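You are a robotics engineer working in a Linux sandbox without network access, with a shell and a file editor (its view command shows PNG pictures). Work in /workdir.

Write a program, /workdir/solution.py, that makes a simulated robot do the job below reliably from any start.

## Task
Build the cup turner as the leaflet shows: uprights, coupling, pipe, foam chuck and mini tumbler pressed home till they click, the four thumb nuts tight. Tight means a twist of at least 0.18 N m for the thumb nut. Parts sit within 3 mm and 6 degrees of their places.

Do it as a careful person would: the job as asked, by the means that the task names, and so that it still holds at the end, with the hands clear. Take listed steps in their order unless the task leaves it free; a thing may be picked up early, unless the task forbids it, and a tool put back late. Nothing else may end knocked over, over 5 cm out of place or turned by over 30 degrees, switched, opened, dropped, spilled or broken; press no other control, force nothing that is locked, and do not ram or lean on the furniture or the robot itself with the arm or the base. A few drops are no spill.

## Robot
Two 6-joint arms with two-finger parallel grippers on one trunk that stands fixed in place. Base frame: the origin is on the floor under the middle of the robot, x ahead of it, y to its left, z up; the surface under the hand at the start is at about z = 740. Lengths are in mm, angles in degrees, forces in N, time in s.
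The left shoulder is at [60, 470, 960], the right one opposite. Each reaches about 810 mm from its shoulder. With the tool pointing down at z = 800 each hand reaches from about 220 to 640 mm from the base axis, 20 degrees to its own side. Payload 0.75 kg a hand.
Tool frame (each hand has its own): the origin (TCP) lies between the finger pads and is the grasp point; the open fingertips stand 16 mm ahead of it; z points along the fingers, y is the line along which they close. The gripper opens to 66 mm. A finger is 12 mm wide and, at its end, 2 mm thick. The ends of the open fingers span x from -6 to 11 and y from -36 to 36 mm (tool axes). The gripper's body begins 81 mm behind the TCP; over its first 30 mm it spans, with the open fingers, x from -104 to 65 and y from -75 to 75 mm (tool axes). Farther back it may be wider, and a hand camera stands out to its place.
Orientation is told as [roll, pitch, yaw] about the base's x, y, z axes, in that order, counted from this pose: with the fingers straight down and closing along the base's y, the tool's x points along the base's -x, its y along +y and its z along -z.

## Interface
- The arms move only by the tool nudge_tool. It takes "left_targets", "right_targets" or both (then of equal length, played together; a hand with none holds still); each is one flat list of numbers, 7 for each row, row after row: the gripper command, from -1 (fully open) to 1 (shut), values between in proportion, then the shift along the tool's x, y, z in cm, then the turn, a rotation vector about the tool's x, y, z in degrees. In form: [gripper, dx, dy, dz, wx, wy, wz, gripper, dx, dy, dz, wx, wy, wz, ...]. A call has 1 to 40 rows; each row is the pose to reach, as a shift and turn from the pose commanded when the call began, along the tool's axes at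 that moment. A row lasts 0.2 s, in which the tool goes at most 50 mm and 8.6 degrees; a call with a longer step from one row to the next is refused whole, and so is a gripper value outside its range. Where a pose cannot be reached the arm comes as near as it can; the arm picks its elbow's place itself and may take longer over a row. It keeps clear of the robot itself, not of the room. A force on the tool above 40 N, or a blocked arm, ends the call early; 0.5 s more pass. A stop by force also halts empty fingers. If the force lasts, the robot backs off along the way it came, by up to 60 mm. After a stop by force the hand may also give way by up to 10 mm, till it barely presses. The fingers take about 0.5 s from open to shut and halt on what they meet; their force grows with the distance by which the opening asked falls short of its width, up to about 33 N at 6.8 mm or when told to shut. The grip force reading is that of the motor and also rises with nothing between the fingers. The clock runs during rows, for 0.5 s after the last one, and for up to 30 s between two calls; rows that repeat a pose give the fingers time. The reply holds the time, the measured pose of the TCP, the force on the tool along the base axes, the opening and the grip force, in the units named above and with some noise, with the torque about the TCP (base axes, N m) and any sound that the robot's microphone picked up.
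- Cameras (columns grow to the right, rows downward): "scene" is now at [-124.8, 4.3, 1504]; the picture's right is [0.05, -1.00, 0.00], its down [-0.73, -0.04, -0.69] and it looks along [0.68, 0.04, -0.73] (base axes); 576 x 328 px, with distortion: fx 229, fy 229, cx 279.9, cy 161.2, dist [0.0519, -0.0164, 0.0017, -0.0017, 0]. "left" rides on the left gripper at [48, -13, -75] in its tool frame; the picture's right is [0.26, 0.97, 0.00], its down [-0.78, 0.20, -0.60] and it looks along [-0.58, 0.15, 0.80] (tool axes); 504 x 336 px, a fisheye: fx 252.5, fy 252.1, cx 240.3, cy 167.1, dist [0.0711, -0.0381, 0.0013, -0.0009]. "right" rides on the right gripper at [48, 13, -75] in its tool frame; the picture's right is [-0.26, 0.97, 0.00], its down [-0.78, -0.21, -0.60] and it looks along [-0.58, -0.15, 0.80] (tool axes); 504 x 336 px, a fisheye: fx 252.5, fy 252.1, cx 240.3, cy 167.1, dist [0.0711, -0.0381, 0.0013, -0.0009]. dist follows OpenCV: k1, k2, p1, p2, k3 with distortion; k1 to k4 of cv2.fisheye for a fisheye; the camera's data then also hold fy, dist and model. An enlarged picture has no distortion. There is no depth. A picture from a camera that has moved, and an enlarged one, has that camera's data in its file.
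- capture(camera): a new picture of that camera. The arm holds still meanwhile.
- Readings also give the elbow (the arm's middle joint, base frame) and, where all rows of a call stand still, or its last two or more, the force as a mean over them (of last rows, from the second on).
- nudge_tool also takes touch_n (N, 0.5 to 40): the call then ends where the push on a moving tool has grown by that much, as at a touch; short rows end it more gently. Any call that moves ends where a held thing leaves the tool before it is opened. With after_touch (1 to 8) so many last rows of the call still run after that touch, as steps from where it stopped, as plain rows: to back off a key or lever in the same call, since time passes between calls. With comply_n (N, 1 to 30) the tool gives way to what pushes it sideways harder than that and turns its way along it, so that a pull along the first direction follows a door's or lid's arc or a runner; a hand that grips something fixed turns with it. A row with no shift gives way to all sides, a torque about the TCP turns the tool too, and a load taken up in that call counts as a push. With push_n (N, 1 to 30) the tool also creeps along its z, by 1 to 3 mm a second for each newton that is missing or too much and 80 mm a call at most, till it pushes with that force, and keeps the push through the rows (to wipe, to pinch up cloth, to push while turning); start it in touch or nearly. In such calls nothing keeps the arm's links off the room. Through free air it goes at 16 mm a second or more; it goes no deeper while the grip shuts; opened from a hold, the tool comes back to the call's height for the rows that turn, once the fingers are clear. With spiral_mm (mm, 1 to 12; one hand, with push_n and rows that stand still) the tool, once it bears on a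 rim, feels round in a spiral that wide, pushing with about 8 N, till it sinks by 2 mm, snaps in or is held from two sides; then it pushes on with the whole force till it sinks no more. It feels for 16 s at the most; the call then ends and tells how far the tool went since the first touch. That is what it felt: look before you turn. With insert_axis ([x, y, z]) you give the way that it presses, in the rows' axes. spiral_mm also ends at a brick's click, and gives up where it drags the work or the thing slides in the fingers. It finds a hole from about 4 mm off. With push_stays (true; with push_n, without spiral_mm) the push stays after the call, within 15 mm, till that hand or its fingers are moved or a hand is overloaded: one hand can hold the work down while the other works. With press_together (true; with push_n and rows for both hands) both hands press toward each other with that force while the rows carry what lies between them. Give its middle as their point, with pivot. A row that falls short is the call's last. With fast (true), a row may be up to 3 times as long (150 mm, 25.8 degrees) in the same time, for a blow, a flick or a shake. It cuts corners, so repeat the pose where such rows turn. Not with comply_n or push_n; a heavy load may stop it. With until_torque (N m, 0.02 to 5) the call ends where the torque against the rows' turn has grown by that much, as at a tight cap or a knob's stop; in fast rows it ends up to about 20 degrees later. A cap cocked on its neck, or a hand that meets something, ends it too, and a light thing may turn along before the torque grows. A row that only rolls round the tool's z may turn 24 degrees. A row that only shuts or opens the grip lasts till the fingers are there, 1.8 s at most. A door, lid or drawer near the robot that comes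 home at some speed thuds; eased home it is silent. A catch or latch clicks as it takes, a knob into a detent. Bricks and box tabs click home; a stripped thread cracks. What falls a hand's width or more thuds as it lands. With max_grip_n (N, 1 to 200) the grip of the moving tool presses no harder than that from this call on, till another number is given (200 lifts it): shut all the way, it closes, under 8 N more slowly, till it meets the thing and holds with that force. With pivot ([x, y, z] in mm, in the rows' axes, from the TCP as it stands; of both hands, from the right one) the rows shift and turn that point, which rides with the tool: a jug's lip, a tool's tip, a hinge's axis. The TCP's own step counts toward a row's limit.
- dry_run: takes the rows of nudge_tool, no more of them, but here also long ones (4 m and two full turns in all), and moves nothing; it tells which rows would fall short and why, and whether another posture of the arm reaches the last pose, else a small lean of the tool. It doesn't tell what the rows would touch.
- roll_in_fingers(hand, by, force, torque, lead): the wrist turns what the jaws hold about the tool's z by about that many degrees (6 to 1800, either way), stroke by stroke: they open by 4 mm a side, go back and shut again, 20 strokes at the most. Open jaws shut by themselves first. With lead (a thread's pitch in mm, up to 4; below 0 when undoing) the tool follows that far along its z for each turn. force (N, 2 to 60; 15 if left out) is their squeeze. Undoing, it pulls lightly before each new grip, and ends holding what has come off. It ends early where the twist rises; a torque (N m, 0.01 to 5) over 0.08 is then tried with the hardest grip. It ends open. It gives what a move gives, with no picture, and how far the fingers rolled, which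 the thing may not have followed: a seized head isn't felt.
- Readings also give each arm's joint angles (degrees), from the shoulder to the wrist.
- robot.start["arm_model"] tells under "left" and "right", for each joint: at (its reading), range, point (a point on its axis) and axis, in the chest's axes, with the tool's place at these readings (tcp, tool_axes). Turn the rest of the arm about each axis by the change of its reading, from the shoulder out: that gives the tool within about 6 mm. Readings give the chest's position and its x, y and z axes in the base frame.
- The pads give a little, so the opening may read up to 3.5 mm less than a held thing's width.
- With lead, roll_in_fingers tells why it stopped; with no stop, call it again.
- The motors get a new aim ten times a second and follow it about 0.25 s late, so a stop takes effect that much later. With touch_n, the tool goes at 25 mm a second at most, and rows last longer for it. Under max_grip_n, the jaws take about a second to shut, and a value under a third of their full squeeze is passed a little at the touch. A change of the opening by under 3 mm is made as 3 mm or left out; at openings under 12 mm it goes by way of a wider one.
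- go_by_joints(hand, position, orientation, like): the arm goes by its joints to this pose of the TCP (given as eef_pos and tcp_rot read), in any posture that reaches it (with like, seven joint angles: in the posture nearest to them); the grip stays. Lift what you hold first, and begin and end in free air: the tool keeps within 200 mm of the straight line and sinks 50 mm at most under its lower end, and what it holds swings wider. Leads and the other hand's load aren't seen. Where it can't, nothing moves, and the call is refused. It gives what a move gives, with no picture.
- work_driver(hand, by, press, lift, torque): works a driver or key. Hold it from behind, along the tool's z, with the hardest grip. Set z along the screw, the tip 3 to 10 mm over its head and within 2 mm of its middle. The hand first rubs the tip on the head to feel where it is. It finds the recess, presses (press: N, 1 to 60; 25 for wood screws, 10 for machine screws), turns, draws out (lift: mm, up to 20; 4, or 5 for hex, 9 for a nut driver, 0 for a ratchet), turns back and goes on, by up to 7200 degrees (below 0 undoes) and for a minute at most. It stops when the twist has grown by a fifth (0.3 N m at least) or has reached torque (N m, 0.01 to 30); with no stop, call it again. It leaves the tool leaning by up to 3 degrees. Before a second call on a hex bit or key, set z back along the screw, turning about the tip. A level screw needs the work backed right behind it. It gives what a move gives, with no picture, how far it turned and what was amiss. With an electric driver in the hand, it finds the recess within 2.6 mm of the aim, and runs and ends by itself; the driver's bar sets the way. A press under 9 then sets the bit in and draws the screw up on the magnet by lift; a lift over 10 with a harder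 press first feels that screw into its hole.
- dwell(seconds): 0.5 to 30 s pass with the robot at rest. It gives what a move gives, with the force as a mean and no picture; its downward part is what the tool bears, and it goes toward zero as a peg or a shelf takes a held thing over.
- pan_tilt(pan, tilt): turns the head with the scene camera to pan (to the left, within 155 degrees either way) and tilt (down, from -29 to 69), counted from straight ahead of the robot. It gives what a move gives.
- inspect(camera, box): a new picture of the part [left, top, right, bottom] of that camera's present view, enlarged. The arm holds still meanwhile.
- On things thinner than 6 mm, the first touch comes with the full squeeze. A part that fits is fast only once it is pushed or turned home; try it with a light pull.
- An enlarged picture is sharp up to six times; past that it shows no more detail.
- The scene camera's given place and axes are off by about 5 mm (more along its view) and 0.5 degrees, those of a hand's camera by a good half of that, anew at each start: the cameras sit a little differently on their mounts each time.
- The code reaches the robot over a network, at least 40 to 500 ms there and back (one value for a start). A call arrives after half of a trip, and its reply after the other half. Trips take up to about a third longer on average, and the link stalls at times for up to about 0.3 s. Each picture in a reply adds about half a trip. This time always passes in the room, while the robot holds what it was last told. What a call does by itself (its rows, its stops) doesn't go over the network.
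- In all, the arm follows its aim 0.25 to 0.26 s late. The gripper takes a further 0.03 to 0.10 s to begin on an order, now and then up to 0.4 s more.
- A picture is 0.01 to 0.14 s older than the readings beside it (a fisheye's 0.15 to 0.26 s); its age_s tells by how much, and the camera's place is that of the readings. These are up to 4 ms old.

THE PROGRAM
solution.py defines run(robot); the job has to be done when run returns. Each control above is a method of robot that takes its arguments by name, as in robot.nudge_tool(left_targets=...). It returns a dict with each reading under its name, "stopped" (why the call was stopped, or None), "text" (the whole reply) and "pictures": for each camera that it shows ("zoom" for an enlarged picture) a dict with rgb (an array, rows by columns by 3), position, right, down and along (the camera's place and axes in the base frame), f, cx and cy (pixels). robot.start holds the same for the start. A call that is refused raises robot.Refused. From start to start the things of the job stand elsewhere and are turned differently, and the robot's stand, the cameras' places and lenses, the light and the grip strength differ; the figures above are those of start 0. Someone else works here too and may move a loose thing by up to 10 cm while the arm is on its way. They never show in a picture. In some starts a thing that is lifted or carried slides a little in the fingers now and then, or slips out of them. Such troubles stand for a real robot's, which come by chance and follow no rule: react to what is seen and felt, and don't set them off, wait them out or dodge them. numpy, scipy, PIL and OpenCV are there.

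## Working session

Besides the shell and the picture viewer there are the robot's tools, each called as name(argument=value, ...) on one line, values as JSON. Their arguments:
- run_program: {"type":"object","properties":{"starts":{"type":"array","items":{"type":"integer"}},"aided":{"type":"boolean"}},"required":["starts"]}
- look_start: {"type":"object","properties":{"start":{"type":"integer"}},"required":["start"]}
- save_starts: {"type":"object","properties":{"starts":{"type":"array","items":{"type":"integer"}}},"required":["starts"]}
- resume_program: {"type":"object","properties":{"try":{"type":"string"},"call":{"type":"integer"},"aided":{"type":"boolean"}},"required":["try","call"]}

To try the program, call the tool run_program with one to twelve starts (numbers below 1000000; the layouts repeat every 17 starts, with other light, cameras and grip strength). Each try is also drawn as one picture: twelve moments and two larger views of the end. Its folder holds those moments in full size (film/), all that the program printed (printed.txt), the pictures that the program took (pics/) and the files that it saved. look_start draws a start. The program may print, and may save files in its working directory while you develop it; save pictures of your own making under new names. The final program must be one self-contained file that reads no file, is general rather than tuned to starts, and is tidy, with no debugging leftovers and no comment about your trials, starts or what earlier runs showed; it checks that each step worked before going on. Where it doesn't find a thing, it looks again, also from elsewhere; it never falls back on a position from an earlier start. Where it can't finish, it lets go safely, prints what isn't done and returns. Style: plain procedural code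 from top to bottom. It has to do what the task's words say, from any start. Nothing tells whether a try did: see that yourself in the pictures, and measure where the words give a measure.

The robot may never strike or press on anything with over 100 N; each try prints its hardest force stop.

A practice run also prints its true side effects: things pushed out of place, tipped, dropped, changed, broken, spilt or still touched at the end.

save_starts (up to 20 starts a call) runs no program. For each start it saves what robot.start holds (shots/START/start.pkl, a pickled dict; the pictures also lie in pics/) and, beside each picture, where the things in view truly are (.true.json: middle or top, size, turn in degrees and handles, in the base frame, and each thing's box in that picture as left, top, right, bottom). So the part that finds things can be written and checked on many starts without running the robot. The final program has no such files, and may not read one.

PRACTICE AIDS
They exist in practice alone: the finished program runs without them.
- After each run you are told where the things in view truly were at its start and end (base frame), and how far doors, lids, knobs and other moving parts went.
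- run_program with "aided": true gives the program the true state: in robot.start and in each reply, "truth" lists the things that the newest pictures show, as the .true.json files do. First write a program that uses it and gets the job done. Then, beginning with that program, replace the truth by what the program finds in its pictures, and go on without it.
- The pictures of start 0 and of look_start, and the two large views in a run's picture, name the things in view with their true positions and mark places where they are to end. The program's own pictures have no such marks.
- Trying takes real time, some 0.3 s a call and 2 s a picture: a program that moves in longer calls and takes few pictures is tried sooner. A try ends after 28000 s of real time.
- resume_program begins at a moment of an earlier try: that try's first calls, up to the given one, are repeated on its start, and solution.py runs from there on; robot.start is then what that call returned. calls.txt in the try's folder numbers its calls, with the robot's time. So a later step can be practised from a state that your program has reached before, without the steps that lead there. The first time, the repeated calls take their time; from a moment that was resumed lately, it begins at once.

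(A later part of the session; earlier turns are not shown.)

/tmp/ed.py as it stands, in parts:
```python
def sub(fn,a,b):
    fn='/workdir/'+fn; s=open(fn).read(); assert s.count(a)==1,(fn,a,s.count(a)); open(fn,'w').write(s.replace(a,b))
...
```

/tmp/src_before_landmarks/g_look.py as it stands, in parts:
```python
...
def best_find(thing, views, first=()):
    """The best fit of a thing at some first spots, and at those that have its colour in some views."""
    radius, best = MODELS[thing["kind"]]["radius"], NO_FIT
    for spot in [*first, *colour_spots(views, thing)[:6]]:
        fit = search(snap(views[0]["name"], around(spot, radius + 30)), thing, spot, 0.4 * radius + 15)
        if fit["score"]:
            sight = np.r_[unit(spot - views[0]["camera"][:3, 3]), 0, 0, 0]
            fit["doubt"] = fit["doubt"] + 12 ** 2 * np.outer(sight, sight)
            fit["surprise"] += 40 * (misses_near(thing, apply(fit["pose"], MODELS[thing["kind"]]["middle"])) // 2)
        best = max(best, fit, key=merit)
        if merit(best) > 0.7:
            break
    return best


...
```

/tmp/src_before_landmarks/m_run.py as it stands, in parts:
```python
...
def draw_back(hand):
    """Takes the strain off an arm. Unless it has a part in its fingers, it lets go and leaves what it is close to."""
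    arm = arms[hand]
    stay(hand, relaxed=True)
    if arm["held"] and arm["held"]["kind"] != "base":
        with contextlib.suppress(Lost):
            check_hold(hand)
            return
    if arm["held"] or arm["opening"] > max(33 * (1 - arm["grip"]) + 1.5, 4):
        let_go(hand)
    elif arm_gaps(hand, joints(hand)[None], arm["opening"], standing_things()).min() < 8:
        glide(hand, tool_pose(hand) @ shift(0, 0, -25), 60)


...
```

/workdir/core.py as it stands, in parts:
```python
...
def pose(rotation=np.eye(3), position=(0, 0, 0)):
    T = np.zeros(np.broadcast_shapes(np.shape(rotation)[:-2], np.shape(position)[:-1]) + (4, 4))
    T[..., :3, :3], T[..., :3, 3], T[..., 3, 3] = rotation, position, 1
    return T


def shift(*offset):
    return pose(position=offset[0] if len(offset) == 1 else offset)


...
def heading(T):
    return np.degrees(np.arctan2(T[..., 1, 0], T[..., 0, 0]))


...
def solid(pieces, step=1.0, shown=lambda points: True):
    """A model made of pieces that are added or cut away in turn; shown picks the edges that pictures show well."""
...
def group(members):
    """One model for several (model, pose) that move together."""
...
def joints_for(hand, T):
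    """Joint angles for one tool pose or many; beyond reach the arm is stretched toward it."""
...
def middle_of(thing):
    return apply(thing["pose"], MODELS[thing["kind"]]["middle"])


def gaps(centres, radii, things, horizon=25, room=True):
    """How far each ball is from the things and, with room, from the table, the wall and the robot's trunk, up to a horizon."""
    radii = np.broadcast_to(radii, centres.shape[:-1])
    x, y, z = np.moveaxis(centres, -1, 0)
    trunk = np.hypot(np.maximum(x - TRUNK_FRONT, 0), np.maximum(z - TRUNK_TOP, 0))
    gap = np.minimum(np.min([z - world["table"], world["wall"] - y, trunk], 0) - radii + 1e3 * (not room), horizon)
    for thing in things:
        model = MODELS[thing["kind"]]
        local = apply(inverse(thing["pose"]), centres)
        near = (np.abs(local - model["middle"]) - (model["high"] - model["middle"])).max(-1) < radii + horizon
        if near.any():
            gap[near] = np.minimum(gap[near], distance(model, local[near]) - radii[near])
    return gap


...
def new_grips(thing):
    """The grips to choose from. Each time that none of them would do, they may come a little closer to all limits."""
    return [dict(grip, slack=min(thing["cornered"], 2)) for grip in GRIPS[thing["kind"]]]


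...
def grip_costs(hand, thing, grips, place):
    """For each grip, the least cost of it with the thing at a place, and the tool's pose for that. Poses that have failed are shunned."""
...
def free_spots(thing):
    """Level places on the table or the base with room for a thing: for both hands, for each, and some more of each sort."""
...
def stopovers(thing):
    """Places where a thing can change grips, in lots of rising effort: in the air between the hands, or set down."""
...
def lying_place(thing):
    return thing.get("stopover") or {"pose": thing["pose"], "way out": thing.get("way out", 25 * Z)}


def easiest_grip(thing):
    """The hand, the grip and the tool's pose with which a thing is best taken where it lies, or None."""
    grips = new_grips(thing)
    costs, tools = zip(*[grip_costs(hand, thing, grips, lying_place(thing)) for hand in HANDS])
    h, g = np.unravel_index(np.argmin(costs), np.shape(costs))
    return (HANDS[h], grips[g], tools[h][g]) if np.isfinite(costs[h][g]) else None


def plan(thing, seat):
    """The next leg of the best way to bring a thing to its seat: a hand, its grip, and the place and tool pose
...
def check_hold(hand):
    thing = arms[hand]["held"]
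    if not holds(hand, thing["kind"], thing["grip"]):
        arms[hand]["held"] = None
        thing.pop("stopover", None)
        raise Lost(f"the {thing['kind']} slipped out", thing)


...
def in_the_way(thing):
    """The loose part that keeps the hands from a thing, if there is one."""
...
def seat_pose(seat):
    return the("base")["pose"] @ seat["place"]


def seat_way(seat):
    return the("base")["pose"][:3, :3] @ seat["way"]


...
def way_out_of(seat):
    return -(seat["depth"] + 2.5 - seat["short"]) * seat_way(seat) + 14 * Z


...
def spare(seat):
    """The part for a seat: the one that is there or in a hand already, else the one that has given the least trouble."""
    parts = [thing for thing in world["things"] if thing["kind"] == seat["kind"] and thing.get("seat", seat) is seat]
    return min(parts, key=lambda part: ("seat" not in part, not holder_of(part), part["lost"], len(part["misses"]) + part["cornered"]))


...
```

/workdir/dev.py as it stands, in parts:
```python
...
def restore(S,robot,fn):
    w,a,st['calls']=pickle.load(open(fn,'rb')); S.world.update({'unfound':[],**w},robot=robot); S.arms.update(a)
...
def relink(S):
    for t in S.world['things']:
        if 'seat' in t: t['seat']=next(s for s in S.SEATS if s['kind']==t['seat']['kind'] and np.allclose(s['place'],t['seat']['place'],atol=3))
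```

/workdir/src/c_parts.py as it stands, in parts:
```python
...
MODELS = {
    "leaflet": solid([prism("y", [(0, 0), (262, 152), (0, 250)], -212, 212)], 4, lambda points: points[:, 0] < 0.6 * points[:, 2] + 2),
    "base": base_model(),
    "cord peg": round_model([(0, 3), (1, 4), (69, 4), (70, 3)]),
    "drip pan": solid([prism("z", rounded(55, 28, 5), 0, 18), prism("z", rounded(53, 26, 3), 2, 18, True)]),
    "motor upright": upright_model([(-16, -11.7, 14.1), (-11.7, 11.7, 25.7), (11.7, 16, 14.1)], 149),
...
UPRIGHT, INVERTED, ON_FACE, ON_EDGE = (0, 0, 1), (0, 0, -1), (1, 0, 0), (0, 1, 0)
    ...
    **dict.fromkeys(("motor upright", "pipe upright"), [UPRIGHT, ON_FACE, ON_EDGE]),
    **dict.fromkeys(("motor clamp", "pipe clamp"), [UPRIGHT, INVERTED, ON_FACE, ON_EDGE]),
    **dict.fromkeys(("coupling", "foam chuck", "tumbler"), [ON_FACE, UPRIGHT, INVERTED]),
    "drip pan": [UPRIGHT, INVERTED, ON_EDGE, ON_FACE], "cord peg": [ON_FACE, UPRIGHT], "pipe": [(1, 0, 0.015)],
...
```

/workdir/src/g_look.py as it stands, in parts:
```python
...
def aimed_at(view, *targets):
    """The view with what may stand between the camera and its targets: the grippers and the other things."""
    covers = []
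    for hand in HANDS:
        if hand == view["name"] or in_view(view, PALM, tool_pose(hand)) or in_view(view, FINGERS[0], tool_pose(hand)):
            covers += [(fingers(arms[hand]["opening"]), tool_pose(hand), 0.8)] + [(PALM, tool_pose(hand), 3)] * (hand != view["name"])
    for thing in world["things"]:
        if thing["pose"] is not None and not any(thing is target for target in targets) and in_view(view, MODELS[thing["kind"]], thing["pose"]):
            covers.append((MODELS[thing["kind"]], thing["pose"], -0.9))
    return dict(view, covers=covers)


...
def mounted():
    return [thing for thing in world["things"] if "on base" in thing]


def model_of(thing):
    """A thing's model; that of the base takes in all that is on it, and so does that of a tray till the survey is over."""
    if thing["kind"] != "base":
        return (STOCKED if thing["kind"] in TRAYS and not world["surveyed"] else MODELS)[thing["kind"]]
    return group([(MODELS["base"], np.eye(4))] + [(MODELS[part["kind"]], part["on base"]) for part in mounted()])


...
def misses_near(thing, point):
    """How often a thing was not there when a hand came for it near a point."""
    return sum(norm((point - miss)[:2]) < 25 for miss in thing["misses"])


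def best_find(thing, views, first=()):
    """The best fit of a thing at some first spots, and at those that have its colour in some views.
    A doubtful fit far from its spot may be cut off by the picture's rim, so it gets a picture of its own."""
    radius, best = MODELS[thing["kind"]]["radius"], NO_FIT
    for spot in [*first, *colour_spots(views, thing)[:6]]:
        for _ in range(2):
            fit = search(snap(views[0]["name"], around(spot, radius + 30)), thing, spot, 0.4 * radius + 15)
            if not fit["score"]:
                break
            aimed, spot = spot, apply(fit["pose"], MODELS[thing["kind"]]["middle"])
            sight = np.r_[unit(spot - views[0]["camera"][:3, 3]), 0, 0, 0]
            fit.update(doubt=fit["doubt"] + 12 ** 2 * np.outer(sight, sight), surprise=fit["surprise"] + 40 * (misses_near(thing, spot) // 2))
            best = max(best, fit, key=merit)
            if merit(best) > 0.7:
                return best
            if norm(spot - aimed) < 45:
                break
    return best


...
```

```bash
cd /workdir; for r in runs/049_*; do echo $r; grep -E "=== SEAT (9|10|16|17)|roll ([0-9]|10) " $r/log.txt | sed -E 's/.*=== SEAT ([0-9]+).*/\nS\1:/; s/.*roll ([0-9]+) .*twist (\S+) .*/\1>\2/' | tr '\n' ' ' | sed 's/ S/\nS/g'; echo; done; awk '/=== SEAT 13/{f=1} /=== SEAT 14/{f=0} f' runs/049_start82/log.txt | grep -v "SAVED\|settle\|held seen\|tray scene\|base+" | cut -c1-170 | head -70
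```

```text
runs/049_start75

S9: 10>-0.25 8>-0.31 4>-0.33 
S10: 10>-0.28 5>-0.25 8>-0.37 
S16: 10>-0.17 10>-0.29 4>-0.35 
S17: 10>-0.21 10>-0.33 4>-0.33 
runs/049_start77

S9: 10>-0.26 7>-0.33 
S10: 10>-0.29 4>-0.32 4>-0.35 
S16: 10>-0.27 6>-0.36 
S17: 10>-0.22 10>-0.38 
runs/049_start81

S9: 10>-0.25 8>-0.34 
S10: 10>-0.33 
runs/049_start82

S9: 10>-0.28 5>-0.32 4>-0.36 
S10: 10>-0.33 
S16: 10>-0.26 7>-0.75 
S17: 10>-0.26 7>-0.56 
[540 1126s] === SEAT 13 pipe clamp
[540 1126s] station [345.4 -31.6 738.5] base [345.4 -31.6 738.5] -89
[540 1126s] PRINT Setback: no grip on the pipe clamp leads to its place.
[544 1146s] station [342.  -56.  738.5] base [345.4 -31.6 738.5] -89
[549 1158s]   shut tcp [339.6  95.3 884.8] F [ 0.9 -0.6  0.2] M [-0.01, 0.01, -0.04] w 30.7 g 33.5
[555 1166s] station [342.  -56.  738.5] base [344.  -48.7 738.5] -90
[555 1166s] PRINT Setback: no grip on the pipe clamp leads to its place.
[558 1186s] station [366.  -32.  738.5] base [344.  -48.7 738.5] -90
[563 1199s]   shut tcp [341.7  74.2 884.5] F [-1.7  2.8 -0.4] M [-0.23, -0.07, -0.01] w 30.7 g 32.7
[569 1207s] station [366.  -32.  738.5] base [353.5 -39.5 738.5] -92
[577 1220s]   shut tcp [354.6  85.8 885. ] F [ 0.   0.3 -0.5] M [0.04, 0.05, -0.03] w 30.7 g 32.8
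[583 1228s] station [366.  -32.  738.5] base [357.1 -35.7 738.5] -92
[591 1241s]   shut tcp [358.6  89.6 884.1] F [ 1.3 -1.7 -0.2] M [0.11, 0.05, -0.03] w 30.7 g 33.0
[597 1248s] station [366.  -32.  738.5] base [356.9 -35.2 738.5] -92
[603 1258s]   shut tcp [357.5  90.1 883.8] F [-1.3  1.1 -0.3] M [0.1, -0.08, -0.03] w 30.7 g 32.8
[609 1266s] station [366.  -32.  738.5] base [356.6 -34.6 738.5] -92
[609 1266s] PRINT Setback: no grip on the pipe clamp leads to its place.
[612 1284s] station [382.  -32.  738.5] base [356.6 -34.6 738.5] -92
[617 1297s]   shut tcp [357.4  90.3 883.5] F [ 0.1  0.2 -0.1] M [-0.06, -0.11, 0.0] w 30.7 g 33.1
[623 1305s] station [382.  -32.  738.5] base [362.1 -32.3 738.5] -93
[628 1314s]   shut tcp [365.9  90.9 883.8] F [-0.2  1.  -0.4] M [-0.13, -0.03, -0.04] w 30.7 g 33.1
[634 1322s] station [382.  -32.  738.5] base [362.3 -34.  738.5] -93
[639 1331s]   shut tcp [366.2  91.3 884.1] F [ 1.9 -2.5  2. ] M [0.09, 0.34, 0.03] w 30.7 g 32.8
[645 1339s] station [382.  -32.  738.5] base [362.4 -33.9 738.5] -93
[651 1349s]   shut tcp [367.2  91.  884.4] F [-0.2  0.7 -0.3] M [0.01, -0.03, -0.01] w 30.7 g 32.6
[657 1357s] station [382.  -32.  738.5] base [363.  -34.1 738.5] -93
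[662 1366s]   shut tcp [366.9  90.8 884.2] F [ 0.8 -0.7 -0. ] M [-0.07, -0.07, -0.02] w 30.7 g 33.1
[668 1374s] station [382.  -32.  738.5] base [364.9 -33.3 738.5] -93
[673 1383s]   shut tcp [367.9  92.  884.5] F [ 0.  -1.2 -0.2] M [0.21, -0.04, -0.02] w 30.7 g 32.7
[679 1391s] station [382.  -32.  738.5] base [364.6 -32.9 738.5] -93
[684 1399s]   shut tcp [368.6  92.1 884.3] F [ 1.3 -1.1  0. ] M [0.04, -0.01, -0.05] w 30.7 g 32.8
[690 1407s] station [382.  -32.  738.5] base [364.7 -33.8 738.5] -93
[695 1417s]   shut tcp [368.   92.  884.5] F [-0.4  0.2 -0.2] M [0.09, 0.0, -0.02] w 30.7 g 32.2
[701 1424s] station [382.  -32.  738.5] base [365.1 -33.3 738.5] -93
[706 1434s]   shut tcp [368.6  91.8 884. ] F [ 0.9 -1.  -0.3] M [0.04, 0.03, -0.04] w 30.7 g 33.2
[712 1441s] station [382.  -32.  738.5] base [365.4 -33.8 738.5] -93
[718 1452s]   shut tcp [368.9  91.6 884.5] F [ 1.4 -1.5 -0. ] M [0.03, 0.0, -0.03] w 30.7 g 33.3
[724 1459s] PRINT Setback: the base could not be brought within reach.
[727 1469s] station [382.  -32.  738.5] base [365.8 -33.5 738.5] -93
[732 1482s]   shut tcp [368.8  91.7 884.2] F [ 0.3 -0.7 -0.3] M [0.16, 0.03, 0.07] w 30.7 g 32.4
[738 1489s] station [382.  -32.  738.5] base [365.7 -33.2 738.5] -93
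[745 1502s]   shut tcp [369.7  91.9 885.1] F [ 1.3 -1.8 -0.3] M [0.06, 0.02, 0.0] w 30.7 g 32.8
[751 1509s] station [382.  -32.  738.5] base [366.8 -33.3 738.5] -93
[756 1519s]   shut tcp [371.1  92.2 884.2] F [-0.4  1.1 -0.2] M [-0.12, -0.11, -0.04] w 30.7 g 33.5
[762 1526s] station [382.  -32.  738.5] base [366.7 -32.2 738.5] -93
[769 1538s]   shut tcp [369.8  92.8 884.1] F [-0.5  1.1 -0.1] M [-0.01, -0.01, -0.06] w 30.7 g 33.1
[775 1545s] station [382.  -32.  738.5] base [368.1 -33.  738.5] -93
[780 1554s]   shut tcp [371.7  92.2 884.5] F [ 1.5 -1.6 -0.1] M [0.01, -0.05, -0.01] w 30.7 g 33.0
[786 1562s] station [382.  -32.  738.5] base [367.8 -32.9 738.5] -93
[792 1572s]   shut tcp [371.7  92.  883.9] F [ 0.9 -1.4 -0.3] M [0.08, -0.01, -0.02] w 30.7 g 33.2
[798 1580s] station [382.  -32.  738.5] base [368.  -30.5 738.5] -93
[804 1590s]   shut tcp [370.3  93.  885.3] F [-1.3  1.1 -0.1] M [0.23, -0.01, -0.01] w 30.7 g 32.8
[810 1598s] station [382.  -32.  738.5] base [367.5 -31.4 738.5] -93
[817 1609s]   shut tcp [370.3  93.1 884.7] F [ 0.7 -1.8  0.1] M [0.11, 0.26, 0.02] w 30.7 g 32.9
[823 1617s] station [382.  -32.  738.5] base [369.5 -32.7 738.5] -93
[823 1617s] PRINT Setback: no grip on the pipe clamp leads to its place.
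[826 1632s] station [390.  -32.  738.5] base [369.5 -32.7 738.5] -93
[832 1646s]   shut tcp [372.1  92.4 883.9] F [ 0.1 -0.7 -0.2] M [0.14, 0.01, 0.0] w 30.7 g 33.2
[838 1654s] station [390.  -32.  738.5] base [370.  -32.2 738.5] -93
[843 1662s]   shut tcp [373.   92.5 885.1] F [ 1.9 -2.4  0.7] M [0.15, 0.09, 0.04] w 30.7 g 32.7
[849 1670s] station [390.  -32.  738.5] base [370.5 -32.8 738.5] -93
[856 1681s]   shut tcp [373.3  92.5 884. ] F [-0.3  1.1 -0.5] M [-0.05, -0.11, -0.06] w 30.7 g 33.0
[862 1689s] station [390.  -32.  738.5] base [374.1 -33.1 738.5] -93
[867 1697s]   shut tcp [377.5  92.2 885.3] F [-0.4 -0.  -0. ] M [0.13, -0.06, -0.01] w 30.7 g 33.4
[873 1704s] station [390.  -32.  738.5] base [373.8 -32.7 738.5] -93
[878 1713s]   shut tcp [377.6  92.  884.5] F [ 0.8 -0.9 -0.3] M [0.0, -0.05, -0.01] w 30.7 g 33.7
[884 1721s] station [390.  -32.  738.5] base [373.4 -32.9 738.5] -93
[889 1730s]   shut tcp [377.   92.4 884.7] F [-0.1 -0.3 -0.1] M [0.04, -0.04, -0.04] w 30.7 g 33.3
[895 1737s] station [390.  -32.  738.5] base [374.2 -33.  738.5] -93
[900 1746s]   shut tcp [377.2  92.3 885.1] F [-1.8  1.8 -0.4] M [0.07, -0.11, -0.03] w 30.7 g 32.5
```

```bash
cd /workdir; awk '/=== SEAT 13/{f=1} /=== SEAT 14/{f=0} f' runs/049_start82/log.txt | sed -n '60,85p' | cut -c1-170; python - <<'E'
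import sys,pickle,numpy as np; sys.path.insert(0,'/workdir'); import core as S,dev
np.set_printoptions(suppress=True,precision=1,linewidth=150)
dev.restore(S,None,'runs/049_start82/state_13.pkl'); dev.relink(S)
for t in S.world['things']:
    if 'on base' not in t: print(t['kind'],S.middle_of(t),t['pose'][2,:3],round(S.heading(t['pose'])),t['sure'],t['lost'])
print(S.world['front'])
t=S.the('pipe clamp'); g=S.new_grips(t)
for h in S.HANDS:
    c,T=S.grip_costs(h,t,g,S.lying_place(t)); print(h,np.isfinite(c).sum(),c.min())
print(S.easiest_grip(t), S.in_the_way(t))
E
```

```text
[651 1349s]   shut tcp [367.2  91.  884.4] F [-0.2  0.7 -0.3] M [0.01, -0.03, -0.01] w 30.7 g 32.6
[657 1357s]   #257 base+ left sc 0.58 su 7 [-7.2 -0.2  0.1  0.1 -0.  -1.2] 0.8s
[657 1357s] station [382.  -32.  738.5] base [363.  -34.1 738.5] -93
[659 1360s]   #258 base+ left sc 0.67 su 5 [-0.1  1.1 -1.2  0.8 -0.1 -0.1] 0.8s
[660 1363s]   settle 1 [-0.6 -0.6  0.3 -0.1  0.  -0.1]
[661 1365s]   settle 0 [-0.  -0.4 -0.5 -0.   0.1  0. ]
[662 1366s]   shut tcp [366.9  90.8 884.2] F [ 0.8 -0.7 -0. ] M [-0.07, -0.07, -0.02] w 30.7 g 33.1
[668 1374s]   #259 base+ left sc 0.60 su 5 [-6.2 -0.1  0.3  0.  -0.  -1.1] 0.5s
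[668 1374s] station [382.  -32.  738.5] base [364.9 -33.3 738.5] -93
[670 1377s]   #260 base+ left sc 0.67 su 5 [-0.3  1.2 -1.3  0.7 -0.1 -0.2] 0.7s
[671 1380s]   settle 1 [-0.6 -0.5  0.4 -0.1  0.1  0.1]
[672 1382s]   settle 0 [-0.4  0.1 -0.1  0.   0.1  0. ]
[673 1383s]   shut tcp [367.9  92.  884.5] F [ 0.  -1.2 -0.2] M [0.21, -0.04, -0.02] w 30.7 g 32.7
[679 1391s]   #261 base+ left sc 0.61 su 5 [-6.1 -0.   0.5  0.1 -0.  -1.1] 0.6s
[679 1391s] station [382.  -32.  738.5] base [364.6 -32.9 738.5] -93
[681 1393s]   #262 base+ left sc 0.66 su 2 [ 0.2  0.5 -0.9  0.6 -0.   0. ] 0.8s
[682 1396s]   settle 1 [-0.9  0.3  0.1 -0.1 -0.   0.1]
[683 1398s]   settle 0 [ 0.3  0.1 -0.2 -0.1  0.   0.2]
[684 1399s]   shut tcp [368.6  92.1 884.3] F [ 1.3 -1.1  0. ] M [0.04, -0.01, -0.05] w 30.7 g 32.8
[690 1407s]   #263 base+ left sc 0.62 su 5 [-5.3 -0.9  0.8 -0.1  0.  -1.2] 0.8s
[690 1407s] station [382.  -32.  738.5] base [364.7 -33.8 738.5] -93
[692 1410s]   #264 base+ left sc 0.66 su 5 [ 0.1  1.6 -1.3  0.8 -0.1 -0. ] 0.8s
[693 1413s]   settle 1 [-0.9  0.6  0.4  0.1  0.2 -0.1]
[694 1415s]   settle 0 [-0.3  0.3 -0.1  0.1  0.  -0.1]
[695 1417s]   shut tcp [368.   92.  884.5] F [-0.4  0.2 -0.2] M [0.09, 0.0, -0.02] w 30.7 g 32.2
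[701 1424s]   #265 base+ left sc 0.61 su 6 [-6.3 -0.5  0.2 -0.  -0.  -1.3] 0.8s
base [345.4 -31.7 752.5] [-0. -0.  1.] -89 False False
left tray [495.  255.3 752. ] [0. 0. 1.] -90 False False
right tray [ 503.8 -422.9  752. ] [0. 0. 1.] -93 False False
leaflet [789.5  25.1 863.7] [ 0. -0.  1.] -2 False False
pipe clamp [317.6 301.  748.6] [1. 0. 0.] -20 False False
washer [372.9 229.7 759. ] [-0. -0.  1.] -90 True False
washer [372.5 175.5 759. ] [-0. -0.  1.] -90 True False
foam chuck [ 547.5 -352.4  773.7] [-1.  0.  0.] -93 True False
tumbler [ 539.9 -470.8  778.5] [-1. -0.  0.] -94 True False
thumb nut [ 366.4 -448.7  755.4] [0.2 0.  1. ] 15 False False
thumb nut [ 358.6 -291.3  747.6] [-0.1 -0.1  1. ] 30 False False
280.0
left 41 2.825489542002149
right 0 inf
('left', {'tool': array([[  0.,   0.,   1., -12.],
       [  1.,   0.,  -0.,  39.],
       [ -0.,   1.,   0.,  11.],
       [  0.,   0.,   0.,   1.]]), 'width': 22, 'firm': False, 'slack': 0, 'cost': 1.5}, array([[ -0. ,  -1. ,  -0. , 316.2],
       [ -1. ,   0. ,   0. , 262. ],
       [ -0. ,   0. ,  -1. , 760.4],
       [  0. ,   0. ,   0. ,   1. ]])) None
```

View /workdir/runs/049_start82/film.png

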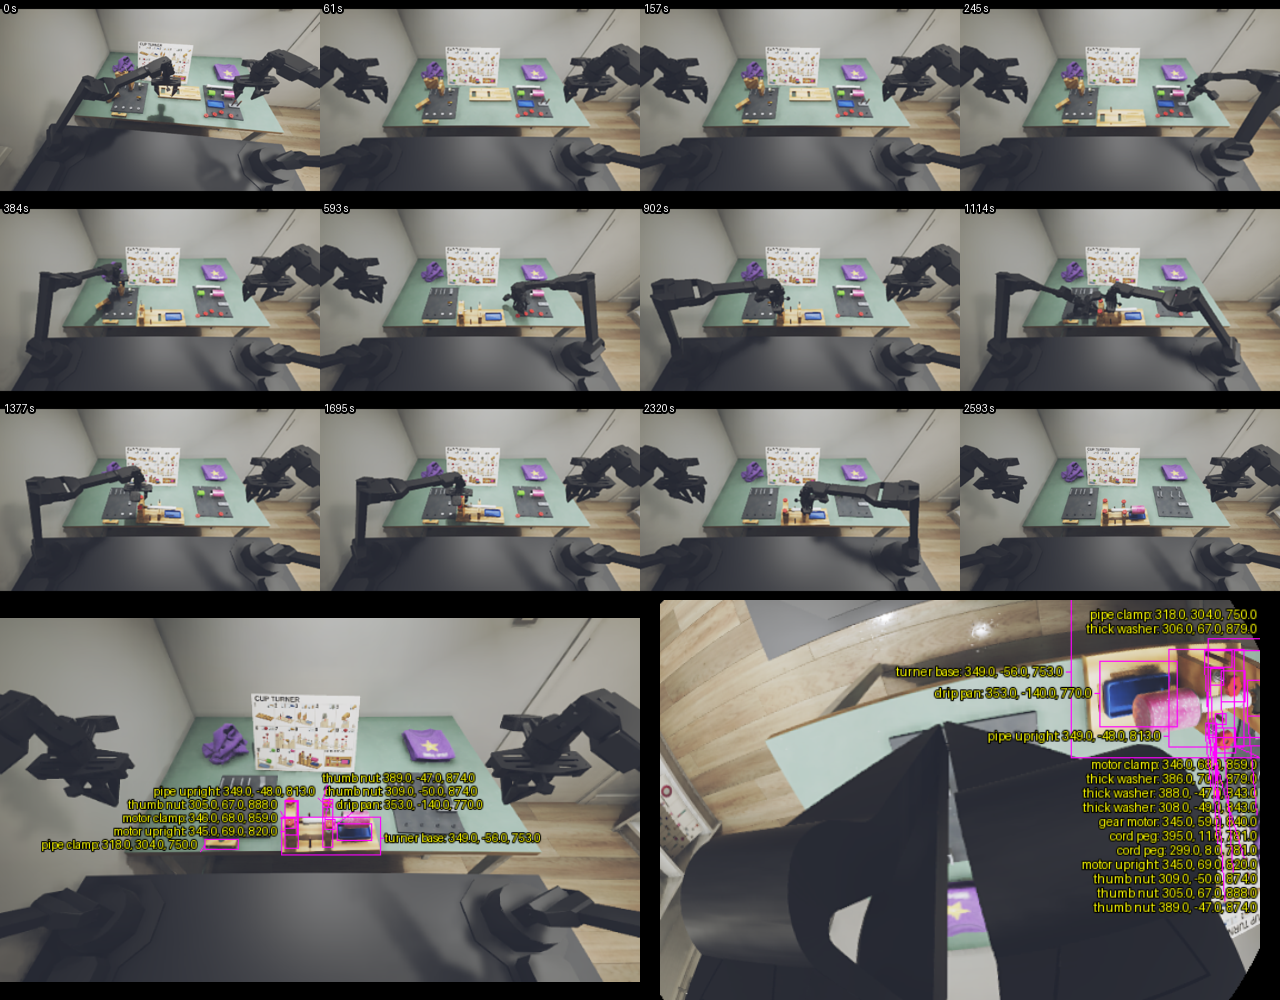

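```bash
cd /workdir; cat > /tmp/p1.py <<'E'
import sys,pickle,numpy as np,itertools; sys.path.insert(0,'/workdir'); import core as S,dev
np.set_printoptions(suppress=True,precision=1,linewidth=150)
dev.restore(S,None,sys.argv[1]); dev.relink(S); k=int(sys.argv[1].split('_')[-1][:-4]); seat=S.SEATS[k]
t=S.spare(seat); g=S.new_grips(t)
for h in S.HANDS: S.arms[h]['read']=S.joints_for(h,S.pose(S.DOWN,[220,0.85*S.SHOULDERS[h][1],1100]))
place={"pose": S.shift(-seat["short"] * S.seat_way(seat)) @ S.seat_pose(seat), "way out": S.way_out_of(seat)}
def ok(p): return [set(np.flatnonzero(np.isfinite(S.grip_costs(h,t,g,p)[0])).tolist()) for h in S.HANDS]
here=ok(S.lying_place(t)); st=ok(place); firm={i for i,x in enumerate(g) if x['firm']}
print('here',here); print('seat',[s&firm for s in st],'firm',len(firm))
print('spots',np.array(S.free_spots(t)).round().tolist())
for n,lot in enumerate(S.stopovers(t)):
    o=[ok(p) for p in lot]
    print('lot',n,len(lot),'from here',[sum(bool(x[h]&here[h]) for x in o) for h in (0,1)],'to seat',[sum(bool(x[h]&st[h]&firm) for x in o) for h in (0,1)])
try: r=S.plan(t,place); print(r[0],r[3][:3,3],r[3][:3,2])
except S.Setback as e: print(e)
E
python /tmp/p1.py runs/049_start82/state_13.pkl; grep -n "pipe clamp" runs/049_start82/log.txt | head -12 | cut -c1-200
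```

```text
here [{130, 132, 134, 135, 136, 137, 138, 139, 141, 68, 69, 70, 71, 72, 73, 74, 75, 76, 77, 79, 92, 94, 95, 96, 97, 98, 99, 100, 101, 103, 104, 106, 107, 108, 109, 110, 111, 112, 113, 114, 115}, set()]
seat [{0, 2, 4, 5, 6, 7, 8, 9, 10, 11, 12, 13, 15, 17}, {0, 2, 4, 5, 6, 7, 8, 9, 10, 11, 12, 13, 15, 17}] firm 18
spots [[470.0, 16.0, 738.0], [350.0, 436.0, 738.0], [410.0, -248.0, 738.0], [470.0, 76.0, 738.0], [470.0, -92.0, 738.0], [506.0, 16.0, 738.0], [350.0, 472.0, 738.0], [446.0, -248.0, 738.0], [506.0, 76.0, 738.0], [470.0, -56.0, 738.0], [470.0, -20.0, 738.0], [386.0, 436.0, 738.0], [482.0, -248.0, 738.0], [542.0, 76.0, 738.0], [470.0, -128.0, 738.0]]
lot 0 30 from here [0, 0] to seat [14, 13]
lot 1 60 from here [0, 0] to seat [23, 26]
lot 2 54 from here [12, 0] to seat [0, 0]
no grip on the pipe clamp leads to its place
47:[38 99s]   #46 pipe clamp scene sc 0.05 su 0 [-0.5  0.9 -0.  -0.   0.  -0.6] TRUE ([318.0, 304.0, 750.0], -1.0, 90) [463.6 264.3 758.5] 0.3s
75:[56 99s]   #74 search pipe clamp scene sc 0.06 su 0 ov -0.01 [488.5 226.5 776.5] up [-0.02, -0.02, 1.0] 2.1s
76:[57 99s]   #75 search pipe clamp scene sc 0.08 su 0 ov -0.00 [442.7 210.3 776.5] up [0.0, -0.01, -1.0] 2.2s
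77:[58 99s]   #76 search pipe clamp scene sc 0.24 su 0 ov 0.16 [ 491.3 -216.8  772.1] up [0.0, 0.0, 1.0] 1.8s
78:[59 99s]   #77 search pipe clamp scene sc 0.74 su 0 ov 0.46 [317.6 301.  748.6] up [1.0, 0.0, 0.01] 1.7s
93:     pipe clamp [318. 301. 749.] up [1. 0. 0.] 
575:[540 1126s] === SEAT 13 pipe clamp
577:[540 1126s] PRINT Setback: no grip on the pipe clamp leads to its place.
585:[555 1166s] PRINT Setback: no grip on the pipe clamp leads to its place.
611:[609 1266s] PRINT Setback: no grip on the pipe clamp leads to its place.
722:[823 1617s] PRINT Setback: no grip on the pipe clamp leads to its place.
833:[1032 1952s] PRINT Setback: no grip on the pipe clamp leads to its place.
```

```bash
cd /workdir; grep -n -A22 "^def stopovers" runs/043_start65/core_used.py | sed -n '6,22p'; grep -n "pipe clamp\|PRINT" runs/043_start65/log.txt | cut -c1-170 | sed -n '1,60p'; cat tools/fake.py | head -60
```

```text
1494-                "divide": 0, "cost": 3 - inward / 30} for inward in (90, 40, -10) for a in (90, -90) for z in DIVIDES[kind]]
1495-    spots = free_spots(thing)
1496-    for rests, some in ((RESTS[kind][:1], spots[:5]), (RESTS[kind][1:], spots[:3]), (RESTS[kind][:1], spots[5:])):
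1497-        lot = []
1498-        for spot, R in itertools.product(some, rest_orientations(kind, 30, rests)):
1499-            low = apply(R, model["hull"] - model["middle"])[:, 2].min() - 3 * (kind == "washer")
1500-            lot.append(dict(pose=shift(spot - low * Z) @ R @ shift(-model["middle"]), cost=1, **{"way out": 25 * Z}))
1501-        yield lot
1502-
1503-
1504-def lying_place(thing):
1505-    return thing.get("stopover") or {"pose": thing["pose"], "way out": thing.get("way out", 25 * Z)}
1506-
1507-
1508-def easiest_grip(thing):
1509-    """The hand, the grip and the tool's pose with which a thing is best taken where it lies, or None."""
1510-    grips = new_grips(thing)
47:[39 97s]   #46 pipe clamp scene sc 0.06 su 1 [-1.2  0.8 -0.1 -0.   0.1 -0.5] TRUE ([318.0, 304.0, 750.0], -1.0, 90) [464.4 264.3 759.2] 0.3s
65:[47 97s]   #64 search pipe clamp scene sc 0.07 su 1 ov 0.00 [441.4 218.6 775.9] up [1.0, 0.03, -0.0] 2.1s
66:[48 97s]   #65 search pipe clamp scene sc 0.80 su 0 ov 0.51 [318.6 301.  748.8] up [1.0, 0.0, 0.01] 1.6s
81:     pipe clamp [319. 301. 749.] up [1. 0. 0.] 
376:[300 612s] PRINT Setback: the thumb nut is not where it was.
395:[331 703s] PRINT Setback: the thumb nut is not where it was.
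414:[358 798s] PRINT Setback: the thumb nut is not where it was.
484:[445 1026s] PRINT Setback: the thumb nut is not where it was.
634:[616 1404s] === SEAT 13 pipe clamp
636:[616 1404s] PLAN pipe clamp left w 22  here tcp [317.6 273.6 760.7] z [0.01, 0.5, -0.87] x [-0.04, -0.86, -0.5] 5.3s
637:[619 1418s]   #272 pipe clamp left sc 0.75 su 1 [-0.1 -1.3  3.1  0.1  0.3  0.8] TRUE ([318.0, 304.0, 750.0], -1.0, 90) [318.5 299.7 751.9] 0.5s
638:[619 1418s]   #273 search pipe clamp left sc 0.74 su 0 ov 0.49 [318.5 302.4 750.2] up [1.0, 0.02, -0.01] 2.8s
642:[623 1428s] PLAN pipe clamp left w 22  stop tcp [377.7 426.1 817.2] z [-0.43, 0.75, -0.5] x [-0.25, 0.43, 0.87] 7.7s
643:[625 1442s]   #274 pipe clamp left sc 0.77 su 4 [ 0.8 -1.6  0.8  0.7  0.7  0.1] TRUE ([372.0, 437.0, 813.0], 120.0, 91) [374.3 432.9 814.5] 0.3s
646:[629 1449s] PLAN pipe clamp left w 20 firm here tcp [387.7 444.2 796.4] z [-0.61, -0.36, -0.71] x [-0.61, -0.35, 0.71] 0.3s
647:[631 1454s]   #275 pipe clamp left sc 0.78 su 5 [-0.1 -0.7  2.6  0.4  0.1  0.1] TRUE ([371.0, 440.0, 790.0], 120.0, 90) [372.7 434.8 791.8] 0.3s
651:[635 1461s] PLAN pipe clamp left w 20 firm seat tcp [358.  -28.2 870.3] z [0.71, -0.01, -0.7] x [-0.7, 0.01, -0.71] 0.3s
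654:[638 1467s]   #279 pipe clamp left+scene sc 0.77 su 0 [-0.6  0.1  0.   0.3  0.1  0.2] TRUE ([367.0, -24.0, 906.0], 90.0, 1) [365. -28. 906.] 0.4s
660:[641 1471s]   #284 pipe clamp left+scene sc 0.75 su 0 [-0.  0.  0. -0.  0.  0.] TRUE ([362.0, -24.0, 893.0], 88.0, 0) [360.1 -28.7 893.1] 0.5s
670:[651 1487s]   #286 pipe clamp left sc 0.63 su 2 [ 0.3 -0.8 -0.7  0.1 -0.8  0.1] TRUE ([361.0, -25.0, 852.0], 87.0, 0) [360.  -28.5 851.1] 0.2s
823:[800 1847s] PRINT Setback: the thumb nut was missed by the fingers.
865:[860 2142s] PRINT Setback: the thumb nut is not where it was.
904:[918 2429s] PRINT Setback: no grip on the thumb nut leads to its place.
912:[932 2460s] PRINT Setback: no grip on the thumb nut leads to its place.
913:[932 2460s] PRINT FAILED seat 17 thumb nut it failed 4 times
"""kinematic dry run of the whole job on all layouts: fake.py layouts..."""
import sys,os; sys.path.insert(0,'/workdir')
import dev, core as S, numpy as np, time, traceback
from scipy.spatial.transform import Rotation
OFF={0:(-12,10),1:(0,0),2:(-11,2),3:(0,-50),4:(46,-86),5:(100,50),6:(0,-44),7:(100,-100),8:(50,0),9:(0,-50),10:(0,0),11:(100,50),12:(50,-50),13:(150,50),14:(50,-150),15:(0,0),16:(50,-90)}
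BASE={0:(481,73,-114),1:(459,58,15),2:(455,74,14),3:(449,-3,-13),4:(539,2,104),5:(532,120,-91),6:(462,27,-154),7:(527,-2,63),8:(483,56,-151),9:(481,89,-15),10:(468,58,163),11:(578,138,147),12:(502,38,-119),13:(591,186,148),14:(562,-108,-90),15:(449,60,146),16:(451,-10,-110)}
class R:
    class Refused(Exception): pass
    def __init__(s):
        s.cmd={h:S.pose(S.DOWN,[220,.85*S.SHOULDERS[h][1],1100]) for h in S.HANDS}; s.w=dict.fromkeys(S.HANDS,66.); s.t=0; s.width=dict.fromkeys(S.HANDS,0); s.n=0; s.pics=0
    def reply(s):
        r=dict(text='',stopped=None,t=s.t)
        for h in S.HANDS:
            q=S.joints_for(h,s.cmd[h]); T=S.arm_poses(h,q+S.friction_band(h,q)[0])[0]
            r.update({h+'_eef_pos':T[:3,3],h+'_tcp_rot':Rotation.from_matrix(T[:3,:3]@S.DOWN).as_euler('xyz',degrees=True),h+'_gripper_width':s.w[h],h+'_grip_force':30,h+'_force':[0,0,0],h+'_wrist_torque':np.zeros(3)})
        return r
    def nudge_tool(s,**k):
        for h in S.HANDS:
            if h+'_targets' in k:
                a=np.reshape(k[h+'_targets'],(-1,7)); n=len(a); s.cmd[h]=s.cmd[h]@S.from_vector(np.r_[a[-1,1:4]*10,a[-1,4:]]); s.w[h]=33*(1-a[-1,0])
                if a[-1,0]==1: s.w[h]=s.width[h]
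        s.t+=.2*n+1; s.n+=1; return s.reply()
def setup(L,disorder=True):
    dx,dy=OFF[L]; r=R(); S.world.clear(); S.world.update(robot=r,table=740.,front=250.+dx,wall=409+dy+340.,things=[],surveyed=[],unfound=[],clicks=0,pops=0)
    for h in S.HANDS: S.arms[h]=dict(offsets=np.zeros(6),friction=np.zeros(6)+.03,grip=-1.,gripped=56,held=None,mount=S.pose(np.array([[.26*(1 if h=='left' else -1),.97,0],[-.78,.2*(1 if h=='left' else -1),-.6],[-.58,.15*(1 if h=='left' else -1),.8]]).T,[48,-13 if h=='left' else 13,-75]))
    S.take_readings(r.reply())
    for h in S.HANDS: S.forget_aim(h)
    S.new_thing('base',S.on_table(*BASE[L])); S.new_thing('leaflet',S.on_table(665+dx,170+dy,0))
    for k,y in (('left tray',409),('right tray',-258)):
        T=S.on_table(443+dx,y+dy,-90); S.new_thing(k,T)
        for kind,p in S.TRAYS[k]: S.new_thing(kind,T@p)
    def lay(th,x,y,up,a):
        m=S.MODELS[th['kind']]; th['pose']=None; th['pose']=S.let_down(th['kind'],S.shift(x,y,800)@S.turn(S.Z,a)@S.aligning(np.array(up,float),S.Z)@S.shift(-m['middle']),-S.Z)
    nuts=[t for t in S.world['things'] if t['kind']=='thumb nut']
    if disorder:
        if L in (0,3,9,10,12,16): lay(nuts[0],306+dx,-135+dy,(0,.81,.59),40*L)
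        if L in (13,15): lay(nuts[1],300+dx,-215+dy,(0,0,-1),40*L)
        if L in (7,8): lay(S.the('motor upright'),*{7:(641,524,(1,0,0),-130),8:(578,612,(1,0,0),88)}[L])
        if L in (10,14): lay(S.the('motor upright'),*{10:(594,492,(0,0,1),55),14:(644,353,(0,0,1),11)}[L])
        if L==14: lay(S.the('pipe clamp'),318,304,(1,0,0),0)
    return r
def stub():
    def snap(c,p): S.world['robot'].t+=1; S.world['robot'].pics+=1; return dict(camera=np.eye(4),name=c)
    S.search=lambda v,th,*a:dict(pose=th['pose'],score=.8,doubt=S.doubt_of(.3,.3),surprise=0)
    S.snap=snap; S.aimed_at=lambda v,*a:v
    S.fit_near=lambda v,m,T,d:dict(pose=T,score=.8,doubt=S.doubt_of(.3,.3),surprise=0)
    tk=S.take
    def take(h,th,g,*a): S.world['robot'].width[h]=g['width']; tk(h,th,g,*a); th['kind']=='base' and legs.append('%s%s'%(h[0],g['tool'][:2,3].round().astype(int).tolist()))
    S.take=take
    wi=S.work_in
    def work_in(h,seat,*a): r=wi(h,dict(seat,click=False),*a); S.world['clicks']+=seat['click']; return r
    S.work_in=work_in
    S.push_aim=lambda h,p,f:S.resting_aim(h,S.joints(h))
    S.friction_band=lambda h,q:(0*q,0*q)
    if hasattr(S,'screw_on'): S.screw_on=lambda h,z:setattr(S.world['robot'],'t',S.world['robot'].t+70)
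    pl=S.plan
    def plan(th,seat):
        r=pl(th,seat); h,g,p,T=r; legs.append(h[0].upper()+('>' if S.arms[h]['held'] is th else '<')+('seat' if p is seat else 'air' if 'divide' in p else 'stop' if 'cost' in p else '')+'%.0f'%S.angle_between(T[:3,2],-S.Z)); return r
    S.plan=plan
    po=S.poise
```

```bash
cd /workdir; python - <<'E'
import sys; sys.path.insert(0,'/tmp'); from ed import *
sub('src/m_run.py','''            check_hold(hand)
            return
''','''            check_hold(hand)
            arm["held"].pop("stopover", None)
            arm["held"]["lost"] = False
            return
''')
sub('src/c_parts.py','[UPRIGHT, INVERTED, ON_FACE, ON_EDGE]),\n    **dict.fromkeys(("coupling"','[UPRIGHT, ON_FACE, ON_EDGE, INVERTED]),\n    **dict.fromkeys(("coupling"')
sub('src/g_look.py','''            covers.append((MODELS[thing["kind"]], thing["pose"], -0.9))
''','''            model = MODELS[thing["kind"]]
            covers.append((dict(model, pieces=model["pieces"][:1]) if thing["kind"] in ("pipe", "tumbler") else model, thing["pose"], -0.9))
''')
sub('src/g_look.py','''    """The view with what may stand between the camera and its targets: the grippers and the other things."""''',
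 '''    """The view with what may stand between the camera and its targets: the grippers and the other things, tubes as if solid."""''')
sub('src/g_look.py','''    return group([(MODELS["base"], np.eye(4))] + [(MODELS[part["kind"]], part["on base"]) for part in mounted()])''',
 '''    return dict(group([(MODELS["base"], np.eye(4))] + [(MODELS[part["kind"]], part["on base"]) for part in mounted()]), coloured=MODELS["base"])''')
sub('src/g_look.py','''            fit.update(doubt=fit["doubt"] + 12 ** 2 * np.outer(sight, sight), surprise=fit["surprise"] + 40 * (misses_near(thing, spot) // 2))
''','''            fit["doubt"] = fit["doubt"] + 12 ** 2 * np.outer(sight, sight)
            fit["surprise"] += 40 * (misses_near(thing, spot) // 2) * (thing["kind"] in GRIPS and thing["kind"] != "base")
''')
E
sed -n '60,200p' tools/fake.py; cat /tmp/ed.py
```

```text
    po=S.poise
    def poise(h,*a):
        T=po(h,*a); legs.append('help%s%s/%.0f'%(h[0],S.apply(S.inverse(S.the('base')['pose'])@T,S.TIP).round().astype(int).tolist(),S.angle_between(T[:3,2],-S.Z))); return T
    S.poise=poise
    sa=S.set_aside
    def set_aside(p): sa(p); legs.append('ASIDE %s %s'%(p['kind'],S.middle_of(p).round()))
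    S.set_aside=set_aside
legs=[]
if __name__=='__main__':
    stub()
    for L in map(int,sys.argv[1:]):
        r=setup(L); t0=time.process_time(); out=[]
        try:
            for seat in S.SEATS: seat['shunned']=[]
            for k,seat in enumerate(S.SEATS[:int(os.environ.get('N',20))]):
                for attempt in range(3):
                    legs.clear(); b=S.the('base')['pose'][:2,3].round()
                    try: S.next_step(S.SEATS[k:]); ok=True
                    except S.OutOfReach as e:
                        ok=False; legs.append('OUT '+str(e))
                    if S.norm(b-S.the('base')['pose'][:2,3])>3: out.append('BASE %s'%S.the('base')['pose'][:2,3].round())
                    if legs[:]!=['L<0','L>seat0'] and legs!=['R<0','R>seat0']: out.append(seat['kind']+' '+' '.join(legs))
                    if ok: break
                else: raise S.Setback('gave up')
        except S.Setback as e: out.append(f'FAILED {legs} {e} '+' '.join(f.name for f in traceback.extract_tb(e.__traceback__)))
        print(L,'t %.0f calls %d pics %d cpu %.0f'%(r.t,r.n,r.pics,time.process_time()-t0),' | '.join(out),flush=True)
def sub(fn,a,b):
    fn='/workdir/'+fn; s=open(fn).read(); assert s.count(a)==1,(fn,a,s.count(a)); open(fn,'w').write(s.replace(a,b))
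def cut(fn,a,b,new):
    """replace from marker a up to (not including) marker b (None = end)"""
    fn='/workdir/'+fn; s=open(fn).read(); i=s.index(a); j=len(s) if b is None else s.index(b,i+1); open(fn,'w').write(s[:i]+new+s[j:])
```

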